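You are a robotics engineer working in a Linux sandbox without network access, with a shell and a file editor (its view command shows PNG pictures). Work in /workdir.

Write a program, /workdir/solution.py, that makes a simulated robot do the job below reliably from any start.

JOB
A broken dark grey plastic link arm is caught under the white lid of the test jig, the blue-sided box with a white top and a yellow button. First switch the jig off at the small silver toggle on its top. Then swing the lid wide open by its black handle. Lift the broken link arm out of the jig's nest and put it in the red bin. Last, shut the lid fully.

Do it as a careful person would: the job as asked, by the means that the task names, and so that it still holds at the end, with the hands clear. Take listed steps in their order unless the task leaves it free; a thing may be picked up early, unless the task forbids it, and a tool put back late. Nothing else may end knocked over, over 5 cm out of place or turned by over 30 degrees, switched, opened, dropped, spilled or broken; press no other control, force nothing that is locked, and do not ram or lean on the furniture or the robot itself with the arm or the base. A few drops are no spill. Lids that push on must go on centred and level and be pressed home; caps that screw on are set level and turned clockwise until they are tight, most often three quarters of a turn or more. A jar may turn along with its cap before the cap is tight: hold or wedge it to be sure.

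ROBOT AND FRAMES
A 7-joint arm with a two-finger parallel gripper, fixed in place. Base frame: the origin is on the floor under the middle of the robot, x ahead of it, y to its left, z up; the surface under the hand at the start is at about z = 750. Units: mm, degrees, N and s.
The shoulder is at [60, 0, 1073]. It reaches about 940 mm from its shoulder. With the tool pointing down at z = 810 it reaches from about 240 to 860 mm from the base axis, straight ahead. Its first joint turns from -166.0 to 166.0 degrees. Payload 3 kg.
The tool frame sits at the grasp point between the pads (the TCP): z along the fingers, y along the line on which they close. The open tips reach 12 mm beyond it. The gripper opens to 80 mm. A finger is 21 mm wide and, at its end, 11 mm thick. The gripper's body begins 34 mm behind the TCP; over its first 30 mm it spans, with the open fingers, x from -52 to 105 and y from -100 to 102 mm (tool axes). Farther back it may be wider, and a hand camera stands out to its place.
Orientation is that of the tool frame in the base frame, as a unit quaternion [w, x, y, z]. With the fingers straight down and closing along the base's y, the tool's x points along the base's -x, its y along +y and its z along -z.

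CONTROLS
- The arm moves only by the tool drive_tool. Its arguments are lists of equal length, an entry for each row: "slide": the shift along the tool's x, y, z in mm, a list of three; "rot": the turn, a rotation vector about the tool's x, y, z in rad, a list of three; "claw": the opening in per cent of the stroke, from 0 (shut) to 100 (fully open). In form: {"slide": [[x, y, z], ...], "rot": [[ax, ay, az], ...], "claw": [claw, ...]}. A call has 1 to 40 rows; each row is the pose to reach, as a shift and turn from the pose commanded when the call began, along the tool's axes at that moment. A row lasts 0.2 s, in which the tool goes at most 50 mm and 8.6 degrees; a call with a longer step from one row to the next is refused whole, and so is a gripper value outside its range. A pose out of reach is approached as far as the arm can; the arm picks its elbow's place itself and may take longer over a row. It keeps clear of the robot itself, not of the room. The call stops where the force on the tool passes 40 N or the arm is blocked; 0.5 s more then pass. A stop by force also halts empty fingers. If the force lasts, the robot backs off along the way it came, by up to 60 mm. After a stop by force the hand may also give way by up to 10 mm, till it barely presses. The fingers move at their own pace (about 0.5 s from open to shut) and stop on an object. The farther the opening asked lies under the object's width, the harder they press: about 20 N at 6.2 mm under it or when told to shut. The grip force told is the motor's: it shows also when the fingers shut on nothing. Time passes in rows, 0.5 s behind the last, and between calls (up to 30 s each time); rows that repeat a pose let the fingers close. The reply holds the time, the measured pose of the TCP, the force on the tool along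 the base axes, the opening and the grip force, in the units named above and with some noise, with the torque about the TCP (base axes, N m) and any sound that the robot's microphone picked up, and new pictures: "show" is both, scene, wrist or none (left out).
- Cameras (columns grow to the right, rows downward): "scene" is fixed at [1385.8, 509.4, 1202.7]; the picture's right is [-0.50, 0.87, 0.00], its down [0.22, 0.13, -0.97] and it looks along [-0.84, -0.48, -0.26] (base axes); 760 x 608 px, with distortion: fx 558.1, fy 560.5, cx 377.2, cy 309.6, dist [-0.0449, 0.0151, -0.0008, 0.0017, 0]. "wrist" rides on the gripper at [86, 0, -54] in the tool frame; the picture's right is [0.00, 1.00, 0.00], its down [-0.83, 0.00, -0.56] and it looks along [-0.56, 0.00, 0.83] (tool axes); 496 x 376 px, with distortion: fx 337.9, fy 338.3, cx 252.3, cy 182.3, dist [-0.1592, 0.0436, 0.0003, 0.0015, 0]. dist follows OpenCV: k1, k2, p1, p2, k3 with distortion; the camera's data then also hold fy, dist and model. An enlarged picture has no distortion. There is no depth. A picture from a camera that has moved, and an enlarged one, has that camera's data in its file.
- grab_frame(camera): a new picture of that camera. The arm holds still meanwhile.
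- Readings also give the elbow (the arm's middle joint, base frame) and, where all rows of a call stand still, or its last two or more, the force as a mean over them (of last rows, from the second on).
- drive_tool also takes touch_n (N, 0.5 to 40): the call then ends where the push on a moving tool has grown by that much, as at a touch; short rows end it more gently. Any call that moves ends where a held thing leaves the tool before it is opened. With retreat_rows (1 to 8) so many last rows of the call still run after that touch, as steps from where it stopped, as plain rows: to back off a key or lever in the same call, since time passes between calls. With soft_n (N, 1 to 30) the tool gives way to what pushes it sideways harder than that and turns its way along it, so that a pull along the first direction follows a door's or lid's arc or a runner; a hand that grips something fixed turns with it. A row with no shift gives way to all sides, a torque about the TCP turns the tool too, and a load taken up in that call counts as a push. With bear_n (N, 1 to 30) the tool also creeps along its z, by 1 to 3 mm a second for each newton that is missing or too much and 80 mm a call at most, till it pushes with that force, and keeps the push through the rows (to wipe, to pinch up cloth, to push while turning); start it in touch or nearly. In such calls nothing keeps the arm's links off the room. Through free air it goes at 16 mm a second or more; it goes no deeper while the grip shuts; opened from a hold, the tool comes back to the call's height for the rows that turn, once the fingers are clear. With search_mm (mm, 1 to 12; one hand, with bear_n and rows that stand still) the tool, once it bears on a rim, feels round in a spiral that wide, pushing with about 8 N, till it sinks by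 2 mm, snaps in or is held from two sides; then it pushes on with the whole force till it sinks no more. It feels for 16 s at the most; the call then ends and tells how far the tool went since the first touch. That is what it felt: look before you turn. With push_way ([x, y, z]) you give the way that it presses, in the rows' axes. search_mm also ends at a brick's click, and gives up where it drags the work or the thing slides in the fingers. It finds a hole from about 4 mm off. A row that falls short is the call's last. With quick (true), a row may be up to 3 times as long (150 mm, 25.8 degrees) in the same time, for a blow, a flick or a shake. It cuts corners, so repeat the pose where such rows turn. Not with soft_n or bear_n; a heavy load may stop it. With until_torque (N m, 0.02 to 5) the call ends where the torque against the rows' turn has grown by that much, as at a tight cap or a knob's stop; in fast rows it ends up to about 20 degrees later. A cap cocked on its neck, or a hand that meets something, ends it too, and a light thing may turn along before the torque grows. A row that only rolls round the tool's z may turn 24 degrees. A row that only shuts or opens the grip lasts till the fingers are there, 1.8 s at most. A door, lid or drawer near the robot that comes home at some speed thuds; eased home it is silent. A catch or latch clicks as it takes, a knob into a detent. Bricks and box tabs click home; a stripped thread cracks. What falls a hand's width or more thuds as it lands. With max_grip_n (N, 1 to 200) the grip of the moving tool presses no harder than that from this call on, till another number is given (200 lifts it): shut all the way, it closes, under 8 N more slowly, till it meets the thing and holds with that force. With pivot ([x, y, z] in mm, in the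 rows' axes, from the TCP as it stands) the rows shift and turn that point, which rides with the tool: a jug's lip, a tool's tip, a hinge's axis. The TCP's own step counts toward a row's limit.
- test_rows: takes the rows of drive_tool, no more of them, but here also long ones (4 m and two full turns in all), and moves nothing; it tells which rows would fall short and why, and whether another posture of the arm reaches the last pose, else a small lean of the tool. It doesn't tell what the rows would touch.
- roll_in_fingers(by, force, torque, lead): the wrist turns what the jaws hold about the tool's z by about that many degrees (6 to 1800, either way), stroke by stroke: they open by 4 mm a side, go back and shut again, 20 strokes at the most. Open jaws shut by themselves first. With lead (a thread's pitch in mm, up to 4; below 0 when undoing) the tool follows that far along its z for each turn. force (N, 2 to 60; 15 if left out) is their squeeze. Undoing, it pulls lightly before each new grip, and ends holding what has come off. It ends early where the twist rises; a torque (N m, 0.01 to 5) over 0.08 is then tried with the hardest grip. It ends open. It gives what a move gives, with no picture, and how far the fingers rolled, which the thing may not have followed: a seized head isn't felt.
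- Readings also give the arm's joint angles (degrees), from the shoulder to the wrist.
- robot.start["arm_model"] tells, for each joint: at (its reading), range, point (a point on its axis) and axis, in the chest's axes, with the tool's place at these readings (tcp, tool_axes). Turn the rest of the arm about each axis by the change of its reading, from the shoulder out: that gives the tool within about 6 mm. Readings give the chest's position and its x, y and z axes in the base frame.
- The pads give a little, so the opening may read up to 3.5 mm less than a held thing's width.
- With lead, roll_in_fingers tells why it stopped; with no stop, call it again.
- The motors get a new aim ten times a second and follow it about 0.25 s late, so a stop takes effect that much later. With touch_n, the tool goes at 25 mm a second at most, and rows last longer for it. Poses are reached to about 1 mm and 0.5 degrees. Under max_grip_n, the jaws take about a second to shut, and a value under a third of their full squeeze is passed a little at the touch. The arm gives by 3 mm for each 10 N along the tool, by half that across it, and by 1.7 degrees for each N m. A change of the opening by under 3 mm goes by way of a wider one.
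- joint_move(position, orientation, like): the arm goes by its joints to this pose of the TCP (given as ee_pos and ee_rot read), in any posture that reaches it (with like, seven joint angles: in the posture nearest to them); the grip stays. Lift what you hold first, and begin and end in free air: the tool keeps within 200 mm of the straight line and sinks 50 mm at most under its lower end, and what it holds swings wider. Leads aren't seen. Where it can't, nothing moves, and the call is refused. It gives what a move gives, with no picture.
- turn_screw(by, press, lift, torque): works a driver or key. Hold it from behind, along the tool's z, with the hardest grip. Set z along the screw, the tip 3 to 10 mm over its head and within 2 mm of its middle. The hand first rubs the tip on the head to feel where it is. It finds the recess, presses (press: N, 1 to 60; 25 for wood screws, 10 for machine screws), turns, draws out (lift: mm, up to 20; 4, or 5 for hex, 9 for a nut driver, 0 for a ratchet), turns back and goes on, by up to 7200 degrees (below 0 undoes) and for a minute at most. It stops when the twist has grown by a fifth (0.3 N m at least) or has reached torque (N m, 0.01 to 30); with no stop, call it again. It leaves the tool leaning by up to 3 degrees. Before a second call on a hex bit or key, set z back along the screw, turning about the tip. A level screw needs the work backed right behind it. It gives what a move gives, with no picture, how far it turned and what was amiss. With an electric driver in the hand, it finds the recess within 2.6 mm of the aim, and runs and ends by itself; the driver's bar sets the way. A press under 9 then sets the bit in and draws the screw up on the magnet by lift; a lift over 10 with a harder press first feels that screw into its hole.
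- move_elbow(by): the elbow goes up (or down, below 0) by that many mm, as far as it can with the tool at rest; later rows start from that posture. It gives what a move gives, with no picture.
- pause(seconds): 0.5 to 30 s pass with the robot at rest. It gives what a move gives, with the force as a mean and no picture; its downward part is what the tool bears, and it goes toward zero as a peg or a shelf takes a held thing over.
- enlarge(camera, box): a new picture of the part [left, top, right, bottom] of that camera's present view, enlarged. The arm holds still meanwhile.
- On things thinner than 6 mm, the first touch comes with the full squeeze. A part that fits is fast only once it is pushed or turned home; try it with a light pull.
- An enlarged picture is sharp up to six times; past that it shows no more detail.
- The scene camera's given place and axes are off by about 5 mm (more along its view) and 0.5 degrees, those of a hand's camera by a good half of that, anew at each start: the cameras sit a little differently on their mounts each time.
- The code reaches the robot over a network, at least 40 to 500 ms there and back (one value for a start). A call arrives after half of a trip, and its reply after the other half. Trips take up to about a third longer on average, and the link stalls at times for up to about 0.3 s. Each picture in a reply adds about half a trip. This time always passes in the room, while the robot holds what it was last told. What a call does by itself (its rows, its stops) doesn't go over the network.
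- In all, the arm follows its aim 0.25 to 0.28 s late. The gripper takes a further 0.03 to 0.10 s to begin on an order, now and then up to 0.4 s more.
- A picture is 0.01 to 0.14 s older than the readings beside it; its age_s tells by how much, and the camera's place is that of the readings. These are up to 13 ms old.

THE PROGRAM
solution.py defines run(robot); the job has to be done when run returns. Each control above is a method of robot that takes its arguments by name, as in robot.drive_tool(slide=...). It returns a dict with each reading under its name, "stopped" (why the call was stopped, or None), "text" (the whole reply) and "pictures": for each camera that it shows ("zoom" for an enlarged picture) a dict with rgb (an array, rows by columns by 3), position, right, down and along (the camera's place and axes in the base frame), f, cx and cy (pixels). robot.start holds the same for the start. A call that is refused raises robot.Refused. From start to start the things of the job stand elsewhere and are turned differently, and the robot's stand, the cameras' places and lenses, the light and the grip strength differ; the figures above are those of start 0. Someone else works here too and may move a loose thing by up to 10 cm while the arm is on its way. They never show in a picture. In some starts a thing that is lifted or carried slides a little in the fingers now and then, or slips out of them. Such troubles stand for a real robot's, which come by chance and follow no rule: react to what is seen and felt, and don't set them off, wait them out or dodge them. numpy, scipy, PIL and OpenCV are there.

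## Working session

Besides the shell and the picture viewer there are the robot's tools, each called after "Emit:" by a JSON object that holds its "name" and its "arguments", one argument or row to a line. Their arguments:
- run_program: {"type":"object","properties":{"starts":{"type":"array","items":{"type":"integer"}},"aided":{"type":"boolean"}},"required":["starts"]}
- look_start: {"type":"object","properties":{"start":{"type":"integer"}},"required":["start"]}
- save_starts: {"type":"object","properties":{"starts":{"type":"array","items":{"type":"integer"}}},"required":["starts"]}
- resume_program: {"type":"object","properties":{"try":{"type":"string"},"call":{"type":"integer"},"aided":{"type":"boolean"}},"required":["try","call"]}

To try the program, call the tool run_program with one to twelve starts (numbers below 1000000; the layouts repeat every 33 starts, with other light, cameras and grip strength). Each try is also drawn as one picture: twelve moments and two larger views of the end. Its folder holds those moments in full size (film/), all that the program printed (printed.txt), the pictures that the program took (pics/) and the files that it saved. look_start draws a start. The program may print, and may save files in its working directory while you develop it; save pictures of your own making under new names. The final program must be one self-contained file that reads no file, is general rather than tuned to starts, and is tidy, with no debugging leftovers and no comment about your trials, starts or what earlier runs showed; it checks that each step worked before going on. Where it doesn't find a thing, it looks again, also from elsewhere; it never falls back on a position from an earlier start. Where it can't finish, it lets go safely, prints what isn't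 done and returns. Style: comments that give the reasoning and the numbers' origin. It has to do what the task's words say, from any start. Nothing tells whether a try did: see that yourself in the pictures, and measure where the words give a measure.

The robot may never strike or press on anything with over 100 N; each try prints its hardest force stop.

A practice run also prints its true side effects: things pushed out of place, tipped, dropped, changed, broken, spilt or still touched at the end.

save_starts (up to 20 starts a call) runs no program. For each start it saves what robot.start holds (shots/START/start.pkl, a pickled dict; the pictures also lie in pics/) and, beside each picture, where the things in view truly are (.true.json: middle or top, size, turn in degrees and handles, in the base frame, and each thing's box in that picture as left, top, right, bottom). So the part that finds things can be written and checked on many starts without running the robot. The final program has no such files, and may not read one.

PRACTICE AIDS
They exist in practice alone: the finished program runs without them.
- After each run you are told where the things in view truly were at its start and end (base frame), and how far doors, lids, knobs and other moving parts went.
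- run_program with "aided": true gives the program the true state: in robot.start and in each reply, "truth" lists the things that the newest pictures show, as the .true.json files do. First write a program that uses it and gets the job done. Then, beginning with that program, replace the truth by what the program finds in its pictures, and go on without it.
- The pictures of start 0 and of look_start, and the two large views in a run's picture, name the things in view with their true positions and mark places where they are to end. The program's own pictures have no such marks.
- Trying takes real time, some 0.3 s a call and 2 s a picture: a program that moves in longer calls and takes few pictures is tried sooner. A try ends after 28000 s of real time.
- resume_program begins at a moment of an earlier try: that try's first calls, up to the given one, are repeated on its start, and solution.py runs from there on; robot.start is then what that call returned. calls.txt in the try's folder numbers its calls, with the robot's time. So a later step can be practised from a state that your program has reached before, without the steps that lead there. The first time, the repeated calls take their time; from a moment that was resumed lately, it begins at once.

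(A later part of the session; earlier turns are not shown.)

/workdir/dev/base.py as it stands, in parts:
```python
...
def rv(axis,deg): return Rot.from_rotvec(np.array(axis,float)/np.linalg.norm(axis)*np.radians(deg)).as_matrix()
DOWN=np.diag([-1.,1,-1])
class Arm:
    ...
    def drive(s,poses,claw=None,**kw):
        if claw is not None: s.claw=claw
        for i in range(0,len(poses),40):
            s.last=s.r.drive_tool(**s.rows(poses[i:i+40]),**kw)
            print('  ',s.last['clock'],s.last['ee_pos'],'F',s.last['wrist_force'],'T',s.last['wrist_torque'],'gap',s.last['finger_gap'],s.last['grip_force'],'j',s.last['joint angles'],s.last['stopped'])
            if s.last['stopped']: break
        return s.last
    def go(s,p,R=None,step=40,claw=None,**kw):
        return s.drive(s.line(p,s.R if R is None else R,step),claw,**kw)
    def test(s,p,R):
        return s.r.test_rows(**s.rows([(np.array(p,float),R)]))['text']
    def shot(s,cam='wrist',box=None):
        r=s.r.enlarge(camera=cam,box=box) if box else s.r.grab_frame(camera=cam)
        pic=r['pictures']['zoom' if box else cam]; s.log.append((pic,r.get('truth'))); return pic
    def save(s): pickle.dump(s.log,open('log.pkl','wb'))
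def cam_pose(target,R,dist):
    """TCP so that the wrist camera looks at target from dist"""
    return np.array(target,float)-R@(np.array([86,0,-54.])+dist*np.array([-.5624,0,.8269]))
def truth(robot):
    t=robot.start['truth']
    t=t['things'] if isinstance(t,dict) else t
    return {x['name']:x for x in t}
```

Emit:
{"name": "run_program", "arguments": {
  "starts": [1],
  "aided": true
}}

```text
start 1: the program ran to its end; ended at 21 s after 17 calls; force stops 0; side effects: none; picture: runs/004_start1/film.png
truly, at the start (base frame, mm): pad tester switch middle [594.0, -578.0, 799.0], turned to 22.0 degrees (shut -22.0, open 22.0); tester lid middle [610.0, -475.0, 814.0], turned to 11.8 degrees (shut 0.0, open 105.0); broken link arm middle [593.0, -470.0, 793.0], turned 0.0 degrees; reject bin middle [835.0, 372.0, 812.0], turned -150.0 degrees; test button middle [530.0, -578.0, 794.0], slid to -0.0 (shut 0.0, open 4.0)
truly, at the end (base frame, mm): pad tester switch middle [594.0, -578.0, 799.0], turned to 22.0 degrees (shut -22.0, open 22.0); tester lid middle [610.0, -475.0, 814.0], turned to 11.8 degrees (shut 0.0, open 105.0); broken link arm middle [593.0, -470.0, 793.0], turned 0.0 degrees; reject bin middle [835.0, 372.0, 812.0], turned -150.0 degrees; link bin middle [818.0, 120.0, 812.0], turned -90.0 degrees; rubber stamp middle [650.0, 180.0, 789.0], turned -90.0 degrees; link arm middle [828.0, 155.0, 762.0], turned 0.0 degrees; link arm middle [828.0, 120.0, 762.0], turned 2.0 degrees; swivel collar middle [845.0, -52.0, 894.0], turned to -0.0 degrees (shut -90.0, open 90.0); link arm middle [828.0, 85.0, 762.0], turned 4.0 degrees; ink pad middle [615.0, 320.0, 758.0], turned -90.0 degrees; lot card block middle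 [545.0, 198.0, 756.0], turned 0.0 degrees; stand post middle [850.0, -55.0, 849.0], turned 110.0 degrees; check scale middle [585.0, 25.0, 759.0], turned -90.0 degrees
truly, parts that move: pad tester switch turns from -22 (shut) to 22 (open) degrees: 22 at the start, 22 to 22 on the way, 22 at the end; tester lid turns from 0 (shut) to 105 (open) degrees: 11.8 at the start, 11.8 to 11.8 on the way, 11.8 at the end; test button slides from 0 (shut) to 4 (open) mm: -0 at the start, -0 to -0 on the way, -0 at the end; check scale tare button slides from 0 (shut) to 2 (open) mm: -0 at the start, -0 to -0 on the way, -0 at the end; swivel collar turns from -90 (shut) to 90 (open) degrees: -0 at the start, -0 to -0 on the way, -0 at the end
   1.6 [378.8, -331.1, 1090.5] F [-0.7, 0.0, 0.7] T [0.02, 0.0, -0.01] gap 79.8 0.1 j [-51.2, -16.1, 4.8, 133.2, 1.3, 62.7, -77.7] None
   5.2 [381.0, -329.1, 1089.3] F [0.4, 0.8, -0.1] T [0.01, -0.01, 0.03] gap 79.8 0.2 j [-61.6, -16.5, 14.8, 133.3, 5.0, 62.8, 10.3] None
   8.7 [381.1, -329.8, 1090.1] F [-0.2, -0.4, -0.1] T [-0.01, -0.01, -0.01] gap 8.1 0.2 j [-50.9, -15.7, 4.8, 132.8, 1.4, 63.3, -77.1] None
   10.6 [379.9, -329.8, 1090.3] F [0.1, -0.8, 0.0] T [0.01, -0.01, 0.03] gap 79.9 0.1 j [-53.6, -16.2, 7.2, 133.3, 2.1, 62.8, -47.4] None
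   14.3 [497.3, 199.5, 1098.9] F [0.2, -0.2, 0.1] T [-0.01, -0.02, 0.0] gap 79.9 0.1 j [-35.8, -23.2, 54.7, 127.9, 20.2, 67.1, 8.3] None
every row is in reach
   16.4 [696.9, 314.6, 1060.9] F [-0.1, -1.1, -1.1] T [0.04, 0.03, -0.02] gap 79.9 0.1 j [-12.6, 38.3, 53.5, 82.1, -32.7, 70.6, 21.6] None
would fall short: row 1 (row 1: the arm is stretched; short by 53.0 mm and 11.0 degrees; no clear posture reaches the last pose from here)
   18.2 [734.6, 332.2, 1087.4] F [0.2, 1.4, 0.1] T [-0.1, 0.01, 0.03] gap 79.9 0.0 j [11.7, 57.9, 44.5, 33.1, -35.5, 100.9, 12.7] None
every row is in reach
   20.7 [743.2, 211.6, 1061.7] F [0.5, -0.6, 0.1] T [0.0, 0.0, 0.0] gap 79.9 0.2 j [-29.0, 42.9, 62.4, 83.7, -34.2, 67.4, -25.5] None
```

```bash
cd /workdir; cat > dev/mont.py <<'E'
import cv2,numpy as np,glob,sys
def mont(fs,out='dev/t.jpg',cols=3,w=620):
    L=[]
    for f in fs:
        im=cv2.imread(f) if isinstance(f,str) else f
        im=cv2.resize(im,(w,int(w*.78)),interpolation=cv2.INTER_AREA if im.shape[1]>w else cv2.INTER_CUBIC)
        if isinstance(f,str): cv2.putText(im,f.split('/')[1][:14]+' '+f.split('/')[-1],(4,16),0,.5,(0,255,255),1)
        L.append(im)
    while len(L)%cols: L.append(L[0]*0)
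    cv2.imwrite(out,np.vstack([np.hstack(L[i:i+cols]) for i in range(0,len(L),cols)]))
if __name__=='__main__':
    mont(sys.argv[3:],cols=int(sys.argv[1]),w=int(sys.argv[2]))
E
python3 dev/mont.py 3 640 $(ls runs/004_start1/pics/*.png | tail -n +3)
```

```text
(no output)
```

View /workdir/dev/t.jpg

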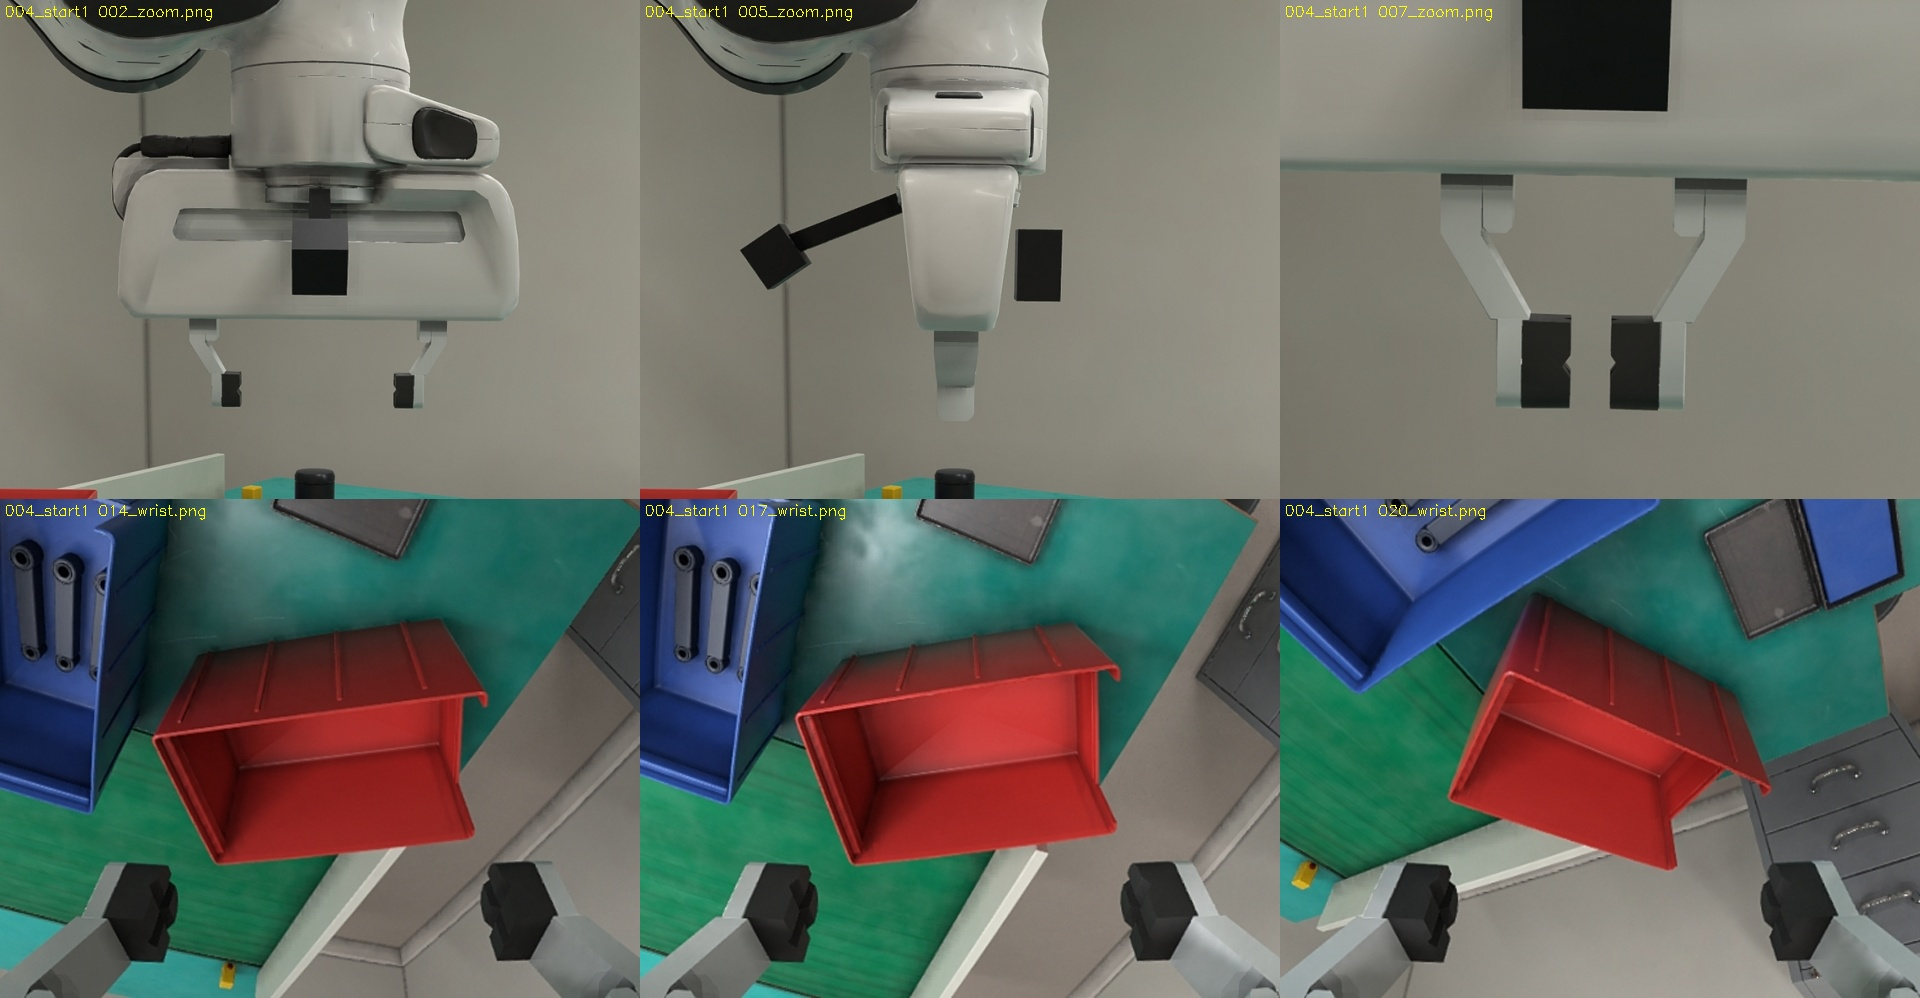

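```bash
cd /workdir; cat > dev/e3.py <<'E'
def st(a):
    r=a.r.grab_frame(camera='scene'); 
    for t in r['truth']:
        if t['name'] in('tester lid','pad tester switch'): print('     ',t['name'],t['now'],end='')
        if t['name']=='broken link arm': print('     link',t['centre'],t['yaw'],t['tilt'],end='')
    print()
    return {t['name']:t for t in r['truth']}
def px(c,P):
    q=np.array([c['right'],c['down'],c['along']])@(np.array(P)-c['position']); return np.array([c['f']*q[0]/q[2]+c['cx'],c['f']*q[1]/q[2]+c['cy']]),q[2]
def zoom(a,P,half):
    c=a.r.start['pictures']['scene']; uv,d=px(c,P); h=half*c['f']/d
    return a.shot('scene',[int(uv[0]-1.25*h),int(uv[1]-h),int(uv[0]+1.25*h),int(uv[1]+h)])
def run(robot):
    a=Arm(robot)
    T=truth(robot); H=np.array(T['tester lid']['pivot']); O=H-[0,0,15]
    SIDE=rv([0,0,1],90)@DOWN
    R=rv([0,1,0],-15)@SIDE
    a.go(O+[-90,-103,170],R,claw=0)
    a.go(O+[-50,-103,60],R)
    a.go(O+[-50,-103,28],R,step=10,touch_n=5)
    zoom(a,O+[-60,-50,50],90)
    for x in (-56,-60,-64,-68,-72,-76,-80):
        r=a.go(O+[x,-103,28],R,step=3,touch_n=12); print([l for l in r['text'].split('\n') if 'sound' in l or 'hear' in l]); st(a)
        if r['stopped']: break
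    a.go(a.p+[6,0,0],R);a.go(a.p+[0,0,130],R); st(a)
    def hp(th,y=10):
        t=np.radians(th); return H+np.array([-108.7*np.cos(t)+31.4*np.sin(t),y,108.7*np.sin(t)+31.4*np.cos(t)])
    def Rh(th): return rv([0,1,0],15*th/105)@rv([1,0,0],-35)@SIDE
    def pose(th): R=Rh(th); return hp(th)-3*R[:,2],R
    p,R=pose(11.8); print(a.test(*pose(105)))
    a.go(p-70*R[:,2],R,claw=35); a.shot(); a.go(p,R,step=10,touch_n=5)
    a.drive([(p,R)]*4,claw=0,max_grip_n=15); zoom(a,O+[-60,0,70],90)
    th0=11.8
    for th in (45,80,100):
        a.drive([pose(t) for t in np.linspace(th0,th,int((th-th0)/3)+1)[1:]],touch_n=15); st(a); zoom(a,O+[-20,0,90],110)
        p,R=pose(th)
        a.drive([(p,R)]*5,claw=22); now=st(a)['tester lid']['now']
        if th<100: a.drive([(p,R)]*4,claw=0)
        th0=th
    a.go(p-70*R[:,2],R,step=10); print(a.last['text']); st(a)
    c=O+[-75,0,0]
    a.go(a.p+[-100,0,50],R)
    for R,d in ((rv([0,1,0],5)@DOWN,260),(rv([0,1,0],-20)@DOWN,230)):
        a.go(cam_pose(c,R,d),R,claw=100); a.shot(); a.shot(box=[150,80,350,280])
    a.save()
E
cat dev/base.py dev/e3.py > solution.py
```

```text
(no output)
```

Emit:
{"name": "run_program", "arguments": {
  "starts": [1],
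  "aided": true
}}

```text
start 1: the program ran to its end; ended at 59 s after 53 calls; force stops 0; side effects: none; picture: runs/005_start1/film.png
truly, at the start (base frame, mm): pad tester switch middle [594.0, -578.0, 799.0], turned to 22.0 degrees (shut -22.0, open 22.0); tester lid middle [610.0, -475.0, 814.0], turned to 11.8 degrees (shut 0.0, open 105.0); broken link arm middle [593.0, -470.0, 793.0], turned 0.0 degrees; reject bin middle [835.0, 372.0, 812.0], turned -150.0 degrees; test button middle [530.0, -578.0, 794.0], slid to -0.0 (shut 0.0, open 4.0)
truly, at the end (base frame, mm): pad tester switch middle [582.0, -578.0, 799.0], turned to -22.0 degrees (shut -22.0, open 22.0); tester lid middle [680.0, -475.0, 861.0], turned to 98.0 degrees (shut 0.0, open 105.0); broken link arm middle [593.0, -470.0, 793.0], turned 0.0 degrees; reject bin middle [835.0, 372.0, 812.0], turned -150.0 degrees; test button middle [530.0, -578.0, 794.0], slid to -0.0 (shut 0.0, open 4.0); empty pulp tray middle [565.0, -230.0, 801.0], turned -88.0 degrees; wide cable end middle [607.0, -684.0, 754.0], turned 141.0 degrees; small cable end middle [644.0, -700.0, 753.0], turned 131.0 degrees; wide cable end middle [675.0, -687.0, 754.0], turned 125.0 degrees; loose lead end middle [655.0, -736.0, 754.0]; wide cable end middle [740.0, -671.0, 754.0], turned 111.0 degrees; small cable end middle [707.0, -705.0, 753.0], turned 115.0 degrees; start button middle [825.0, -382.0, 819.0], slid to -0.0 (shut 0.0, open 4.0); direction switch middle [834.0, -542.0, 824.0], turned to 22.0 degrees (shut -22.0, open 22.0); loose lead end middle [674.0, -743.0, 754.0]; small usb plug middle [768.0, -275.0, 753.0], turned -90.0 degrees
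truly, parts that move: pad tester switch turns from -22 (shut) to 22 (open) degrees: 22 at the start, -22 to 22 on the way, -22 at the end; tester lid turns from 0 (shut) to 105 (open) degrees: 11.8 at the start, 11.7 to 99.6 on the way, 98 at the end; test button slides from 0 (shut) to 4 (open) mm: -0 at the start, -0 to -0 on the way, -0 at the end; direction switch turns from -22 (shut) to 22 (open) degrees: 22 at the start, 22 to 22 on the way, 22 at the end; emergency stop knob slides from 0 (shut) to 8 (open) mm: 0 at the start, 0 to 0 on the way, 0 at the end; speed dial turns from -120 (shut) to 120 (open) degrees: 0 at the start, 0 to 0 on the way, 0 at the end; stop button slides from 0 (shut) to 4 (open) mm: -0 at the start, -0 to -0 on the way, -0 at the end; start button slides from 0 (shut) to 4 (open) mm: -0 at the start, -0 to -0 on the way, -0 at the end
.0 0
   32.9 [616.0, -463.1, 900.0] F [0.1, -0.8, 0.0] T [0.01, 0.02, -0.01] gap 17.8 0.0 j [-21.6, 38.1, -16.4, 96.3, -37.8, 37.3, -97.2] None
      pad tester switch -22.0      tester lid 45.1     link [593.0, -470.0, 793.0] 0.0 0
   34.6 [615.4, -463.4, 901.4] F [0.7, 0.7, 0.6] T [0.01, 0.0, -0.16] gap 7.7 19.4 j [-21.7, 37.9, -16.3, 96.3, -37.4, 37.7, -96.9] None
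   38.1 [682.7, -463.2, 915.8] F [-0.5, -2.0, 3.0] T [-0.18, 0.12, -0.2] gap 8.1 19.3 j [-20.9, 48.8, -13.5, 74.5, -32.9, 53.3, -103.4] None
      pad tester switch -22.0      tester lid 79.9     link [593.0, -470.0, 793.0] 0.0 0
   40.3 [682.8, -463.1, 913.5] F [-0.9, 0.2, 0.2] T [-0.02, -0.04, -0.04] gap 17.7 0.2 j [-21.4, 48.5, -13.1, 75.1, -32.7, 52.3, -104.4] None
      pad tester switch -22.0      tester lid 79.2     link [593.0, -470.0, 793.0] 0.0 0
   42.8 [681.8, -463.1, 913.8] F [-1.1, -0.4, -0.1] T [-0.05, 0.04, -0.23] gap 8.0 19.3 j [-21.2, 48.5, -13.3, 75.0, -32.6, 52.9, -103.6] None
   45.0 [720.2, -463.2, 904.2] F [-3.7, 3.1, -0.1] T [-0.1, 0.07, -0.3] gap 8.0 18.7 j [-21.3, 59.9, -12.3, 55.9, -30.3, 62.8, -107.5] None
      pad tester switch -22.0      tester lid 99.6     link [593.0, -470.0, 793.0] 0.0 0
   48.8 [721.2, -463.0, 906.3] F [0.5, 0.5, 0.0] T [0.02, 0.02, 0.01] gap 17.9 0.1 j [-21.4, 59.6, -12.1, 56.1, -30.3, 62.6, -108.4] None
      pad tester switch -22.0      tester lid 98.4     link [593.0, -470.0, 793.0] 0.0 0
   51.1 [734.7, -422.8, 958.9] F [-0.3, 0.8, 0.8] T [0.01, 0.0, 0.03] gap 17.9 0.0 j [-18.0, 54.1, -11.6, 58.1, -30.3, 67.5, -108.0] None
clock: 51.1
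ee_pos: [734.7, -422.8, 958.9]
ee_rot: [0.294, 0.698, -0.64, 0.128]
wrist_force: [-0.3, 0.8, 0.8]
wrist_torque: [0.01, 0.0, 0.03]
finger_gap: 17.9
grip_force: 0.0
joint angles: [-18.0, 54.1, -11.6, 58.1, -30.3, 67.5, -108.0]
elbow: [342.7, -110.6, 1193.1]
joints allow a turn about the tool's z of: [240.0, -100.0]
chest position: [0.1, -0.0, 1072.9]
chest axes: [[1.0, 0.0, 0.0], [0.0, 1.0, 0.0], [0.0, 0.0, 1.0]]
      pad tester switch -22.0      tester lid 98.0     link [593.0, -470.0, 793.0] 0.0 0
   52.8 [634.4, -422.2, 1010.0] F [0.2, 0.1, 0.7] T [0.03, -0.03, 0.02] gap 17.9 0.0 j [-17.3, 30.7, -14.1, 90.3, -35.7, 58.4, -104.9] None
   56.3 [549.4, -476.3, 949.6] F [0.1, 0.1, 0.3] T [0.02, -0.03, -0.01] gap 79.9 0.0 j [-29.5, 33.5, -17.1, 89.8, 6.9, 61.7, -47.3] None
   58.2 [506.7, -473.4, 899.1] F [-0.7, -0.1, -0.1] T [-0.05, 0.01, 0.0] gap 79.9 0.0 j [-43.2, 25.9, -5.0, 113.2, 33.3, 31.6, -74.8] None
```

```bash
cd /workdir; head -40 runs/005_start1/printed.txt | cut -c1-230 | sed 's/ j \[.*\]//'; python3 dev/mont.py 4 490 $(ls runs/005_start1/pics/*zoom.png runs/005_start1/pics/*wrist.png| tail -n +2)
```

```text
   3.4 [579.1, -577.0, 952.9] F [-0.6, 0.1, 0.5] T [0.01, 0.01, -0.01] gap 0.0 19.5 None
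   4.8 [620.3, -581.0, 845.8] F [0.8, -0.2, -0.1] T [-0.01, 0.02, -0.04] gap 0.0 19.5 None
   6.8 [620.8, -576.5, 814.4] F [-0.1, 0.4, -0.1] T [-0.02, -0.01, 0.0] gap 0.0 19.5 None
   8.3 [614.2, -578.1, 812.2] F [1.1, -0.1, 0.3] T [0.02, 0.0, 0.01] gap 0.0 19.7 None
[]
      pad tester switch 22.0      tester lid 11.8     link [593.0, -470.0, 793.0] 0.0 0
   9.7 [610.3, -577.7, 813.4] F [0.3, 0.5, -0.6] T [0.04, 0.0, -0.04] gap 0.0 19.8 None
[]
      pad tester switch 21.5      tester lid 11.8     link [593.0, -470.0, 793.0] 0.0 0
   11.0 [607.3, -577.6, 814.8] F [2.9, 1.6, 3.2] T [0.02, 0.03, -0.03] gap 0.0 19.9 None
[]
      pad tester switch 15.2      tester lid 11.8     link [593.0, -470.0, 793.0] 0.0 0
   12.3 [599.9, -578.4, 811.6] F [0.0, -0.5, 2.3] T [-0.01, 0.04, 0.01] gap 0.0 19.5 None
[]
      pad tester switch -5.9      tester lid 11.8     link [593.0, -470.0, 793.0] 0.0 0
   13.4 [597.6, -578.1, 812.3] F [0.9, 0.6, 0.7] T [-0.04, 0.03, 0.02] gap 0.0 19.7 None
[]
      pad tester switch -11.1      tester lid 11.8     link [593.0, -470.0, 793.0] 0.0 0
   14.8 [595.3, -578.5, 813.0] F [1.1, -0.5, 0.8] T [0.0, -0.04, 0.01] gap 0.0 19.6 None
[]
      pad tester switch -16.3      tester lid 11.8     link [593.0, -470.0, 793.0] 0.0 0
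   16.1 [591.7, -577.8, 813.5] F [8.0, -3.0, -2.3] T [-0.03, -0.12, 0.05] gap 0.0 19.2 None
[]
      pad tester switch -22.0      tester lid 11.8     link [593.0, -470.0, 793.0] 0.0 0
   17.2 [594.7, -577.6, 813.8] F [-0.5, -0.8, -0.1] T [-0.02, 0.01, 0.0] gap 0.0 19.6 None
   18.9 [594.8, -577.7, 941.8] F [-0.4, 0.0, 0.4] T [0.0, 0.01, -0.03] gap 0.0 19.5 None
      pad tester switch -22.0      tester lid 11.8     link [593.0, -470.0, 793.0] 0.0 0
every row is in reach
   21.3 [574.0, -423.4, 914.1] F [0.2, 0.2, 0.5] T [-0.01, -0.01, -0.05] gap 28.0 0.0 None
   25.1 [567.9, -463.1, 856.2] F [0.1, -0.3, 0.1] T [-0.01, -0.04, -0.02] gap 28.0 0.0 None
   27.1 [569.8, -463.4, 855.1] F [0.2, -0.4, 0.5] T [-0.03, 0.07, 0.04] gap 7.7 14.9 None
   30.7 [615.9, -463.3, 902.6] F [-3.4, -0.9, 2.2] T [-0.08, 0.08, -0.28] gap 7.7 14.8 None
      pad tester switch -22.0      tester lid 45.0     link [593.0, -470.0, 793.0] 0.0 0
   32.9 [616.0, -463.1, 900.0] F [0.1, -0.8, 0.0] T [0.01, 0.02, -0.01] gap 17.8 0.0 None
      pad tester switch -22.0      tester lid 45.1     link [593.0, -470.0, 793.0] 0.0 0
   34.6 [615.4, -463.4, 901.4] F [0.7, 0.7, 0.6] T [0.01, 0.0, -0.16] gap 7.7 19.4 None
   38.1 [682.7, -463.2, 915.8] F [-0.5, -2.0, 3.0] T [-0.18, 0.12, -0.2] gap 8.1 19.3 None
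      pad tester switch -22.0      tester lid 79.9     link [593.0, -470.0, 793.0] 0.0 0
   40.3 [682.8, -463.1, 913.5] F [-0.9, 0.2, 0.2] T [-0.02, -0.04, -0.04] gap 17.7 0.2 None
      pad tester switch -22.0      tester lid 79.2     link [593.0, -470.0, 793.0] 0.0 0
```

View /workdir/dev/t.jpg

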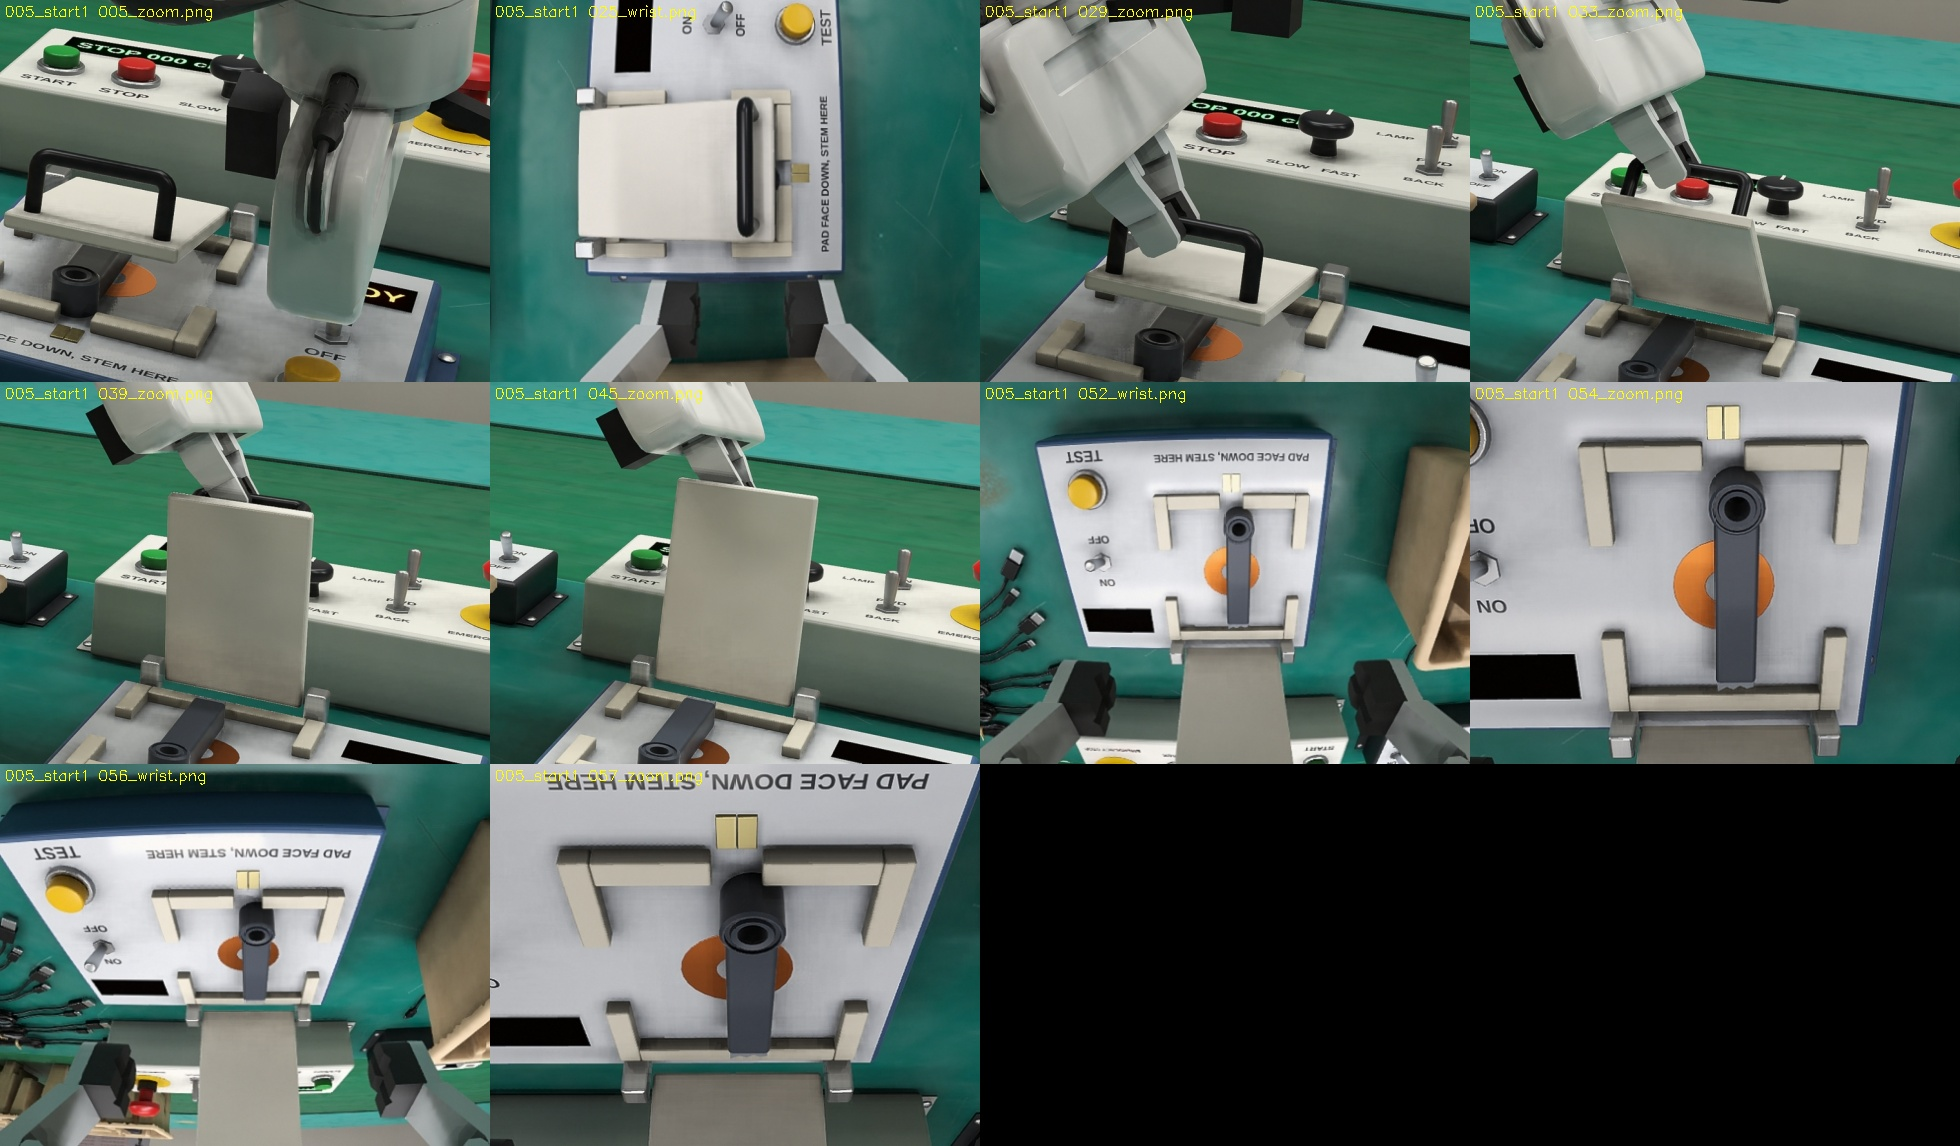

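```bash
cd /workdir; cat > dev/base.py <<'E'
import numpy as np, cv2, pickle
from scipy.spatial.transform import Rotation as Rot

def Rq(q): return Rot.from_quat([q[1],q[2],q[3],q[0]]).as_matrix()
def rv(axis,deg): return Rot.from_rotvec(np.array(axis,float)/np.linalg.norm(axis)*np.radians(deg)).as_matrix()
X,Y,Z=np.eye(3)
DOWN=np.diag([-1.,1,-1]); SIDE=rv(Z,90)@DOWN
KEYS=('clock','ee_','wrist_','finger_gap','grip_force','joint','elbow','chest')
class Arm:
    def __init__(s,robot):
        s.r=robot; s.last=robot.start; s.claw=100; s.log=[]; s.sync()
    def sync(s): s.p=np.array(s.last['ee_pos'],float); s.R=Rq(s.last['ee_rot'])
    def rows(s,poses,claw=None):
        p,R=s.p,s.R
        return dict(slide=[(R.T@(q-p)).tolist() for q,_ in poses],rot=[Rot.from_matrix(R.T@Q).as_rotvec().tolist() for _,Q in poses],claw=[s.claw if claw is None else claw]*len(poses))
    def line(s,p,R,step=40,turn=7.5):
        p=np.array(p,float);w=Rot.from_matrix(s.R.T@R).as_rotvec()
        n=int(max(1,np.ceil(np.linalg.norm(p-s.p)/step),np.ceil(np.degrees(np.linalg.norm(w))/turn)))
        return [(s.p+(p-s.p)*k/n,s.R@Rot.from_rotvec(w*k/n).as_matrix()) for k in range(1,n+1)]
    def drive(s,poses,claw=None,**kw):
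        if claw is not None: s.claw=claw
        for i in range(0,len(poses),40):
            L=s.last=s.r.drive_tool(**s.rows(poses[i:i+40]),**kw)
            s.p,s.R=poses[i:i+40][-1]
            e=np.array(L['ee_pos'])-s.p; w=np.degrees(Rot.from_matrix(Rq(L['ee_rot'])@s.R.T).as_rotvec())
            print(L['clock'],L['ee_pos'],'e',e.round(1),w.round(1),'F',L['wrist_force'],'gap',L['finger_gap'],L['grip_force'],'j',np.round(L['joint angles']).astype(int),L['stopped'] or '',[l for l in L['text'].split('\n') if not l.startswith(KEYS)] or '')
            if L['stopped']: s.sync(); break
        return s.last
    def go(s,p,R=None,step=40,claw=None,**kw):
        return s.drive(s.line(p,s.R if R is None else R,step),claw,**kw)
    def hold(s,n,claw=None,**kw): return s.drive([(s.p,s.R)]*n,claw,**kw)
    def test(s,p,R):
        return s.r.test_rows(**s.rows([(np.array(p,float),R)]))['text']
    def shot(s,cam='wrist',box=None):
        r=s.r.enlarge(camera=cam,box=box) if box else s.r.grab_frame(camera=cam)
        pic=r['pictures']['zoom' if box else cam]; s.log.append((pic,r.get('truth'))); return pic
    def save(s): pickle.dump(s.log,open('log.pkl','wb'))
def cam_pose(target,R,dist):
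    return np.array(target,float)-R@(np.array([86,0,-54.])+dist*np.array([-.5624,0,.8269]))
def truth(robot): return {x['name']:x for x in robot.start['truth']}
def st(a):
    r=a.r.grab_frame(camera='scene'); 
    for t in r['truth']:
        if t['name'] in('tester lid','pad tester switch'): print('     ',t['name'],t['now'],end='')
        if t['name']=='broken link arm': print('     link',t['centre'],t['yaw'],t['tilt'],end='')
    print()
    return {t['name']:t for t in r['truth']}
def px(c,P):
    q=np.array([c['right'],c['down'],c['along']])@(np.array(P)-c['position']); return np.array([c['f']*q[0]/q[2]+c['cx'],c['f']*q[1]/q[2]+c['cy']]),q[2]
def zoom(a,P,half):
    c=a.r.start['pictures']['scene']; uv,d=px(c,P); h=half*c['f']/d
    return a.shot('scene',[int(uv[0]-1.25*h),int(uv[1]-h),int(uv[0]+1.25*h),int(uv[1]+h)])
E
cat > dev/e4.py <<'E'
def run(robot):
    a=Arm(robot)
    T=truth(robot); H=np.array(T['tester lid']['pivot']); O=H-[0,0,15]; B=np.array(T['reject bin']['centre'])
    R=rv(Y,-25)@SIDE
    a.go(O+[-90,-103,170],R,claw=0)
    a.go(O+[-50,-103,60],R)
    a.go(O+[-50,-103,26],R,step=10,touch_n=5)
    a.drive([(O+[x,-103,z],R) for x,z in ((-54,26),(-57,27),(-60,28),(-63,29),(-66,29.5),(-69,30),(-72,30))],touch_n=15); st(a)
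    a.go(O+[-83,-103,29],R,step=1,touch_n=6); st(a)
    a.go(a.p+[6,0,3],R);a.go(a.p+[0,0,130],R)
    def hp(th,y=4):
        t=np.radians(th); return H+np.array([-108.7*np.cos(t)+31.4*np.sin(t),y,108.7*np.sin(t)+31.4*np.cos(t)])
    def Rh(th): return rv(Y,13*th/103)@rv(X,-30)@SIDE
    def pose(th): R=Rh(th); return hp(th)-5*R[:,2],R
    p,R=pose(11.8); print(a.test(*pose(103)))
    a.go(p-70*R[:,2],R,claw=30); a.go(p,R,step=10,touch_n=5)
    a.hold(2,claw=0,max_grip_n=12)
    a.drive([pose(t) for t in np.linspace(11.8,103,36)[1:]],touch_n=15); st(a)
    for c in (14,18,22,26):
        a.hold(2,claw=c); st(a)
    p,R=pose(103)
    a.hold(2,claw=16)
    a.go(p-70*R[:,2],R,step=10); now=st(a)['tester lid']['now']
    a.go(a.p+[-100,0,50],R)
    R=rv(Y,-15)@DOWN; g=O+[-92,5,17]
    a.go(g+[-20,0,120],R,claw=50); a.go(g-25*R[:,2],R); a.go(g,R,step=5,touch_n=5); a.hold(3,claw=0,max_grip_n=200)
    a.shot(); zoom(a,g,70)
    a.go(g+[-15,0,80],step=15); st(a);a.shot()
    a.go([400,-250,950],DOWN,step=35); a.go([450,180,950],rv(Z,25)@DOWN,step=35)
    R=rv(Z,25)@rv(Y,-20)@DOWN
    a.go([B[0]-5,B[1]-5,950],R,step=35); a.shot()
    a.go([B[0]-5,B[1]-5,890],R,step=10,touch_n=4); st(a)
    a.hold(5,claw=50); st(a); a.go(a.p+[-40,-20,80]); a.shot()
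    a.go([450,150,1050],DOWN); a.go([500,-350,1050],rv(Z,45)@DOWN)
    p,R=pose(now)
    a.go(p-70*R[:,2],R,claw=18); a.go(p,R,step=5,touch_n=5); st(a)
    a.hold(2,claw=0,max_grip_n=12)
    a.drive([pose(t) for t in np.linspace(now,5,36)[1:]],touch_n=15); st(a)
    a.drive([pose(t) for t in np.linspace(5,-2.5,16)[1:]],touch_n=6); st(a)
    a.hold(2,claw=25); a.go(a.p-80*a.R[:,2],step=10); st(a); a.shot()
    a.save()
E
cat dev/base.py dev/e4.py > solution.py
```

```text
(no output)
```

Emit:
{"name": "run_program", "arguments": {
  "starts": [1],
  "aided": true
}}

```text
start 1: the program crashed; ended at 90 s after 55 calls; force stops 0; side effects: pad tester lid is still touched; picture: runs/006_start1/film.png
truly, at the start (base frame, mm): pad tester switch middle [594.0, -578.0, 799.0], turned to 22.0 degrees (shut -22.0, open 22.0); tester lid middle [610.0, -475.0, 814.0], turned to 11.8 degrees (shut 0.0, open 105.0); broken link arm middle [593.0, -470.0, 793.0], turned 0.0 degrees; reject bin middle [835.0, 372.0, 812.0], turned -150.0 degrees; test button middle [530.0, -578.0, 794.0], slid to -0.0 (shut 0.0, open 4.0)
truly, at the end (base frame, mm): pad tester switch middle [582.0, -578.0, 799.0], turned to -22.0 degrees (shut -22.0, open 22.0); tester lid middle [624.0, -475.0, 841.0], turned to 40.8 degrees (shut 0.0, open 105.0); broken link arm middle [845.0, 375.0, 762.0], turned 25.0 degrees; reject bin middle [835.0, 372.0, 813.0], turned -150.0 degrees; test button middle [530.0, -578.0, 794.0], slid to -0.0 (shut 0.0, open 4.0); speed dial middle [828.0, -485.0, 825.0], turned to 0.0 degrees (shut -120.0, open 120.0); stop button middle [825.0, -428.0, 819.0], slid to -0.0 (shut 0.0, open 4.0); start button middle [825.0,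 -382.0, 819.0], slid to -0.0 (shut 0.0, open 4.0); direction switch middle [834.0, -542.0, 824.0], turned to 22.0 degrees (shut -22.0, open 22.0); empty pulp tray middle [565.0, -230.0, 801.0], turned -88.0 degrees; wide cable end middle [607.0, -684.0, 754.0], turned 141.0 degrees; wide cable end middle [675.0, -687.0, 754.0], turned 125.0 degrees; small cable end middle [644.0, -700.0, 753.0], turned 131.0 degrees; emergency stop knob middle [845.0, -608.0, 840.0], slid to 0.0 (shut 0.0, open 8.0); wide cable end middle [740.0, -671.0, 754.0], turned 111.0 degrees; lamp switch middle [888.0, -542.0, 824.0], turned to 22.0 degrees (shut -22.0, open 22.0)
truly, parts that move: pad tester switch turns from -22 (shut) to 22 (open) degrees: 22 at the start, -22 to 22 on the way, -22 at the end; tester lid turns from 0 (shut) to 105 (open) degrees: 11.8 at the start, 11.8 to 102.1 on the way, 40.8 at the end; test button slides from 0 (shut) to 4 (open) mm: -0 at the start, -0 to -0 on the way, -0 at the end; direction switch turns from -22 (shut) to 22 (open) degrees: 22 at the start, 22 to 22 on the way, 22 at the end; emergency stop knob slides from 0 (shut) to 8 (open) mm: 0 at the start, 0 to 0 on the way, 0 at the end; speed dial turns from -120 (shut) to 120 (open) degrees: 0 at the start, 0 to 0 on the way, 0 at the end; stop button slides from 0 (shut) to 4 (open) mm: -0 at the start, -0 to -0 on the way, -0 at the end; start button slides from 0 (shut) to 4 (open) mm: -0 at the start, -0 to -0 on the way, -0 at the end
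 j [ 18  44  11  76 -11  41   6]  
71.7 [447.3, 151.5, 1048.6] e [-2.7  1.5 -1.4] [ 0.1 -0.3  0. ] F [-0.2, 0.1, 0.1] gap 40.2 0.1 j [ 12 -22   9 145   4  56  18]  
75.2 [499.8, -349.5, 1051.6] e [-0.2  0.5  1.6] [-0.1 -0.4  0.2] F [-1.3, -0.1, -0.1] gap 40.2 0.0 j [ -5   4 -34 117   3  59 -86]  
77.4 [739.3, -433.9, 964.2] e [ 2.1 -0.4  0.8] [ 0.2  0.2 -0.1] F [0.3, -0.3, 1.4] gap 14.1 0.0 j [ -14   61  -26   48  -11   71 -117]  
81.0 [725.5, -464.3, 912.1] e [1.7 4.2 7.8] [ 0.1  0.  -0.3] F [0.1, -0.4, 0.4] gap 14.1 0.1 j [ -17   64  -25   49  -11   66 -116] stopped in row 14: the force on the tool changed by as much as was asked; the commanded pose now lies on the row's line, as far along as the tool got ["stopped in row 14: the force on the tool changed by as much as was asked; the commanded pose now lies on the row's line, as far along as the tool got"]
      pad tester switch -22.0      tester lid 100.6     link [845.0, 375.0, 762.0] 25.0 0
83.3 [725.7, -463.9, 912.4] e [0.2 0.4 0.3] [-0.4 -0.3  0. ] F [0.0, -1.0, -0.2] gap 7.8 12.1 j [ -16   64  -25   50  -11   65 -116]  ['mean force: [0.22, 0.14, 0.3]']
89.3 [609.0, -465.2, 903.3] e [44.5  3.3 58.2] [ 0.1  4.9 -0.2] F [-1.7, 3.3, 1.4] gap 7.8 12.8 j [ -12   40  -29   98  -17   35 -111] stopped in row 24: the force on the tool changed by as much as was asked; the commanded pose now lies on the row's line, as far along as the tool got ["stopped in row 24: the force on the tool changed by as much as was asked; the commanded pose now lies on the row's line, as far along as the tool got"]
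      pad tester switch -22.0      tester lid 40.8     link [845.0, 375.0, 762.0] 25.0 0
Traceback (most recent call last):
  File "solution.py", line 91, in run
    a.drive([pose(t) for t in np.linspace(5,-2.5,16)[1:]],touch_n=6); st(a)
    ~~~~~~~^^^^^^^^^^^^^^^^^^^^^^^^^^^^^^^^^^^^^^^^^^^^^^^^^^^^^^^^^
  File "solution.py", line 23, in drive
    L=s.last=s.r.drive_tool(**s.rows(poses[i:i+40]),**kw)
             ~~~~~~~~~~~~~~^^^^^^^^^^^^^^^^^^^^^^^^^^^^^^
Refused: row 1 steps farther than a row can; nothing moved
```

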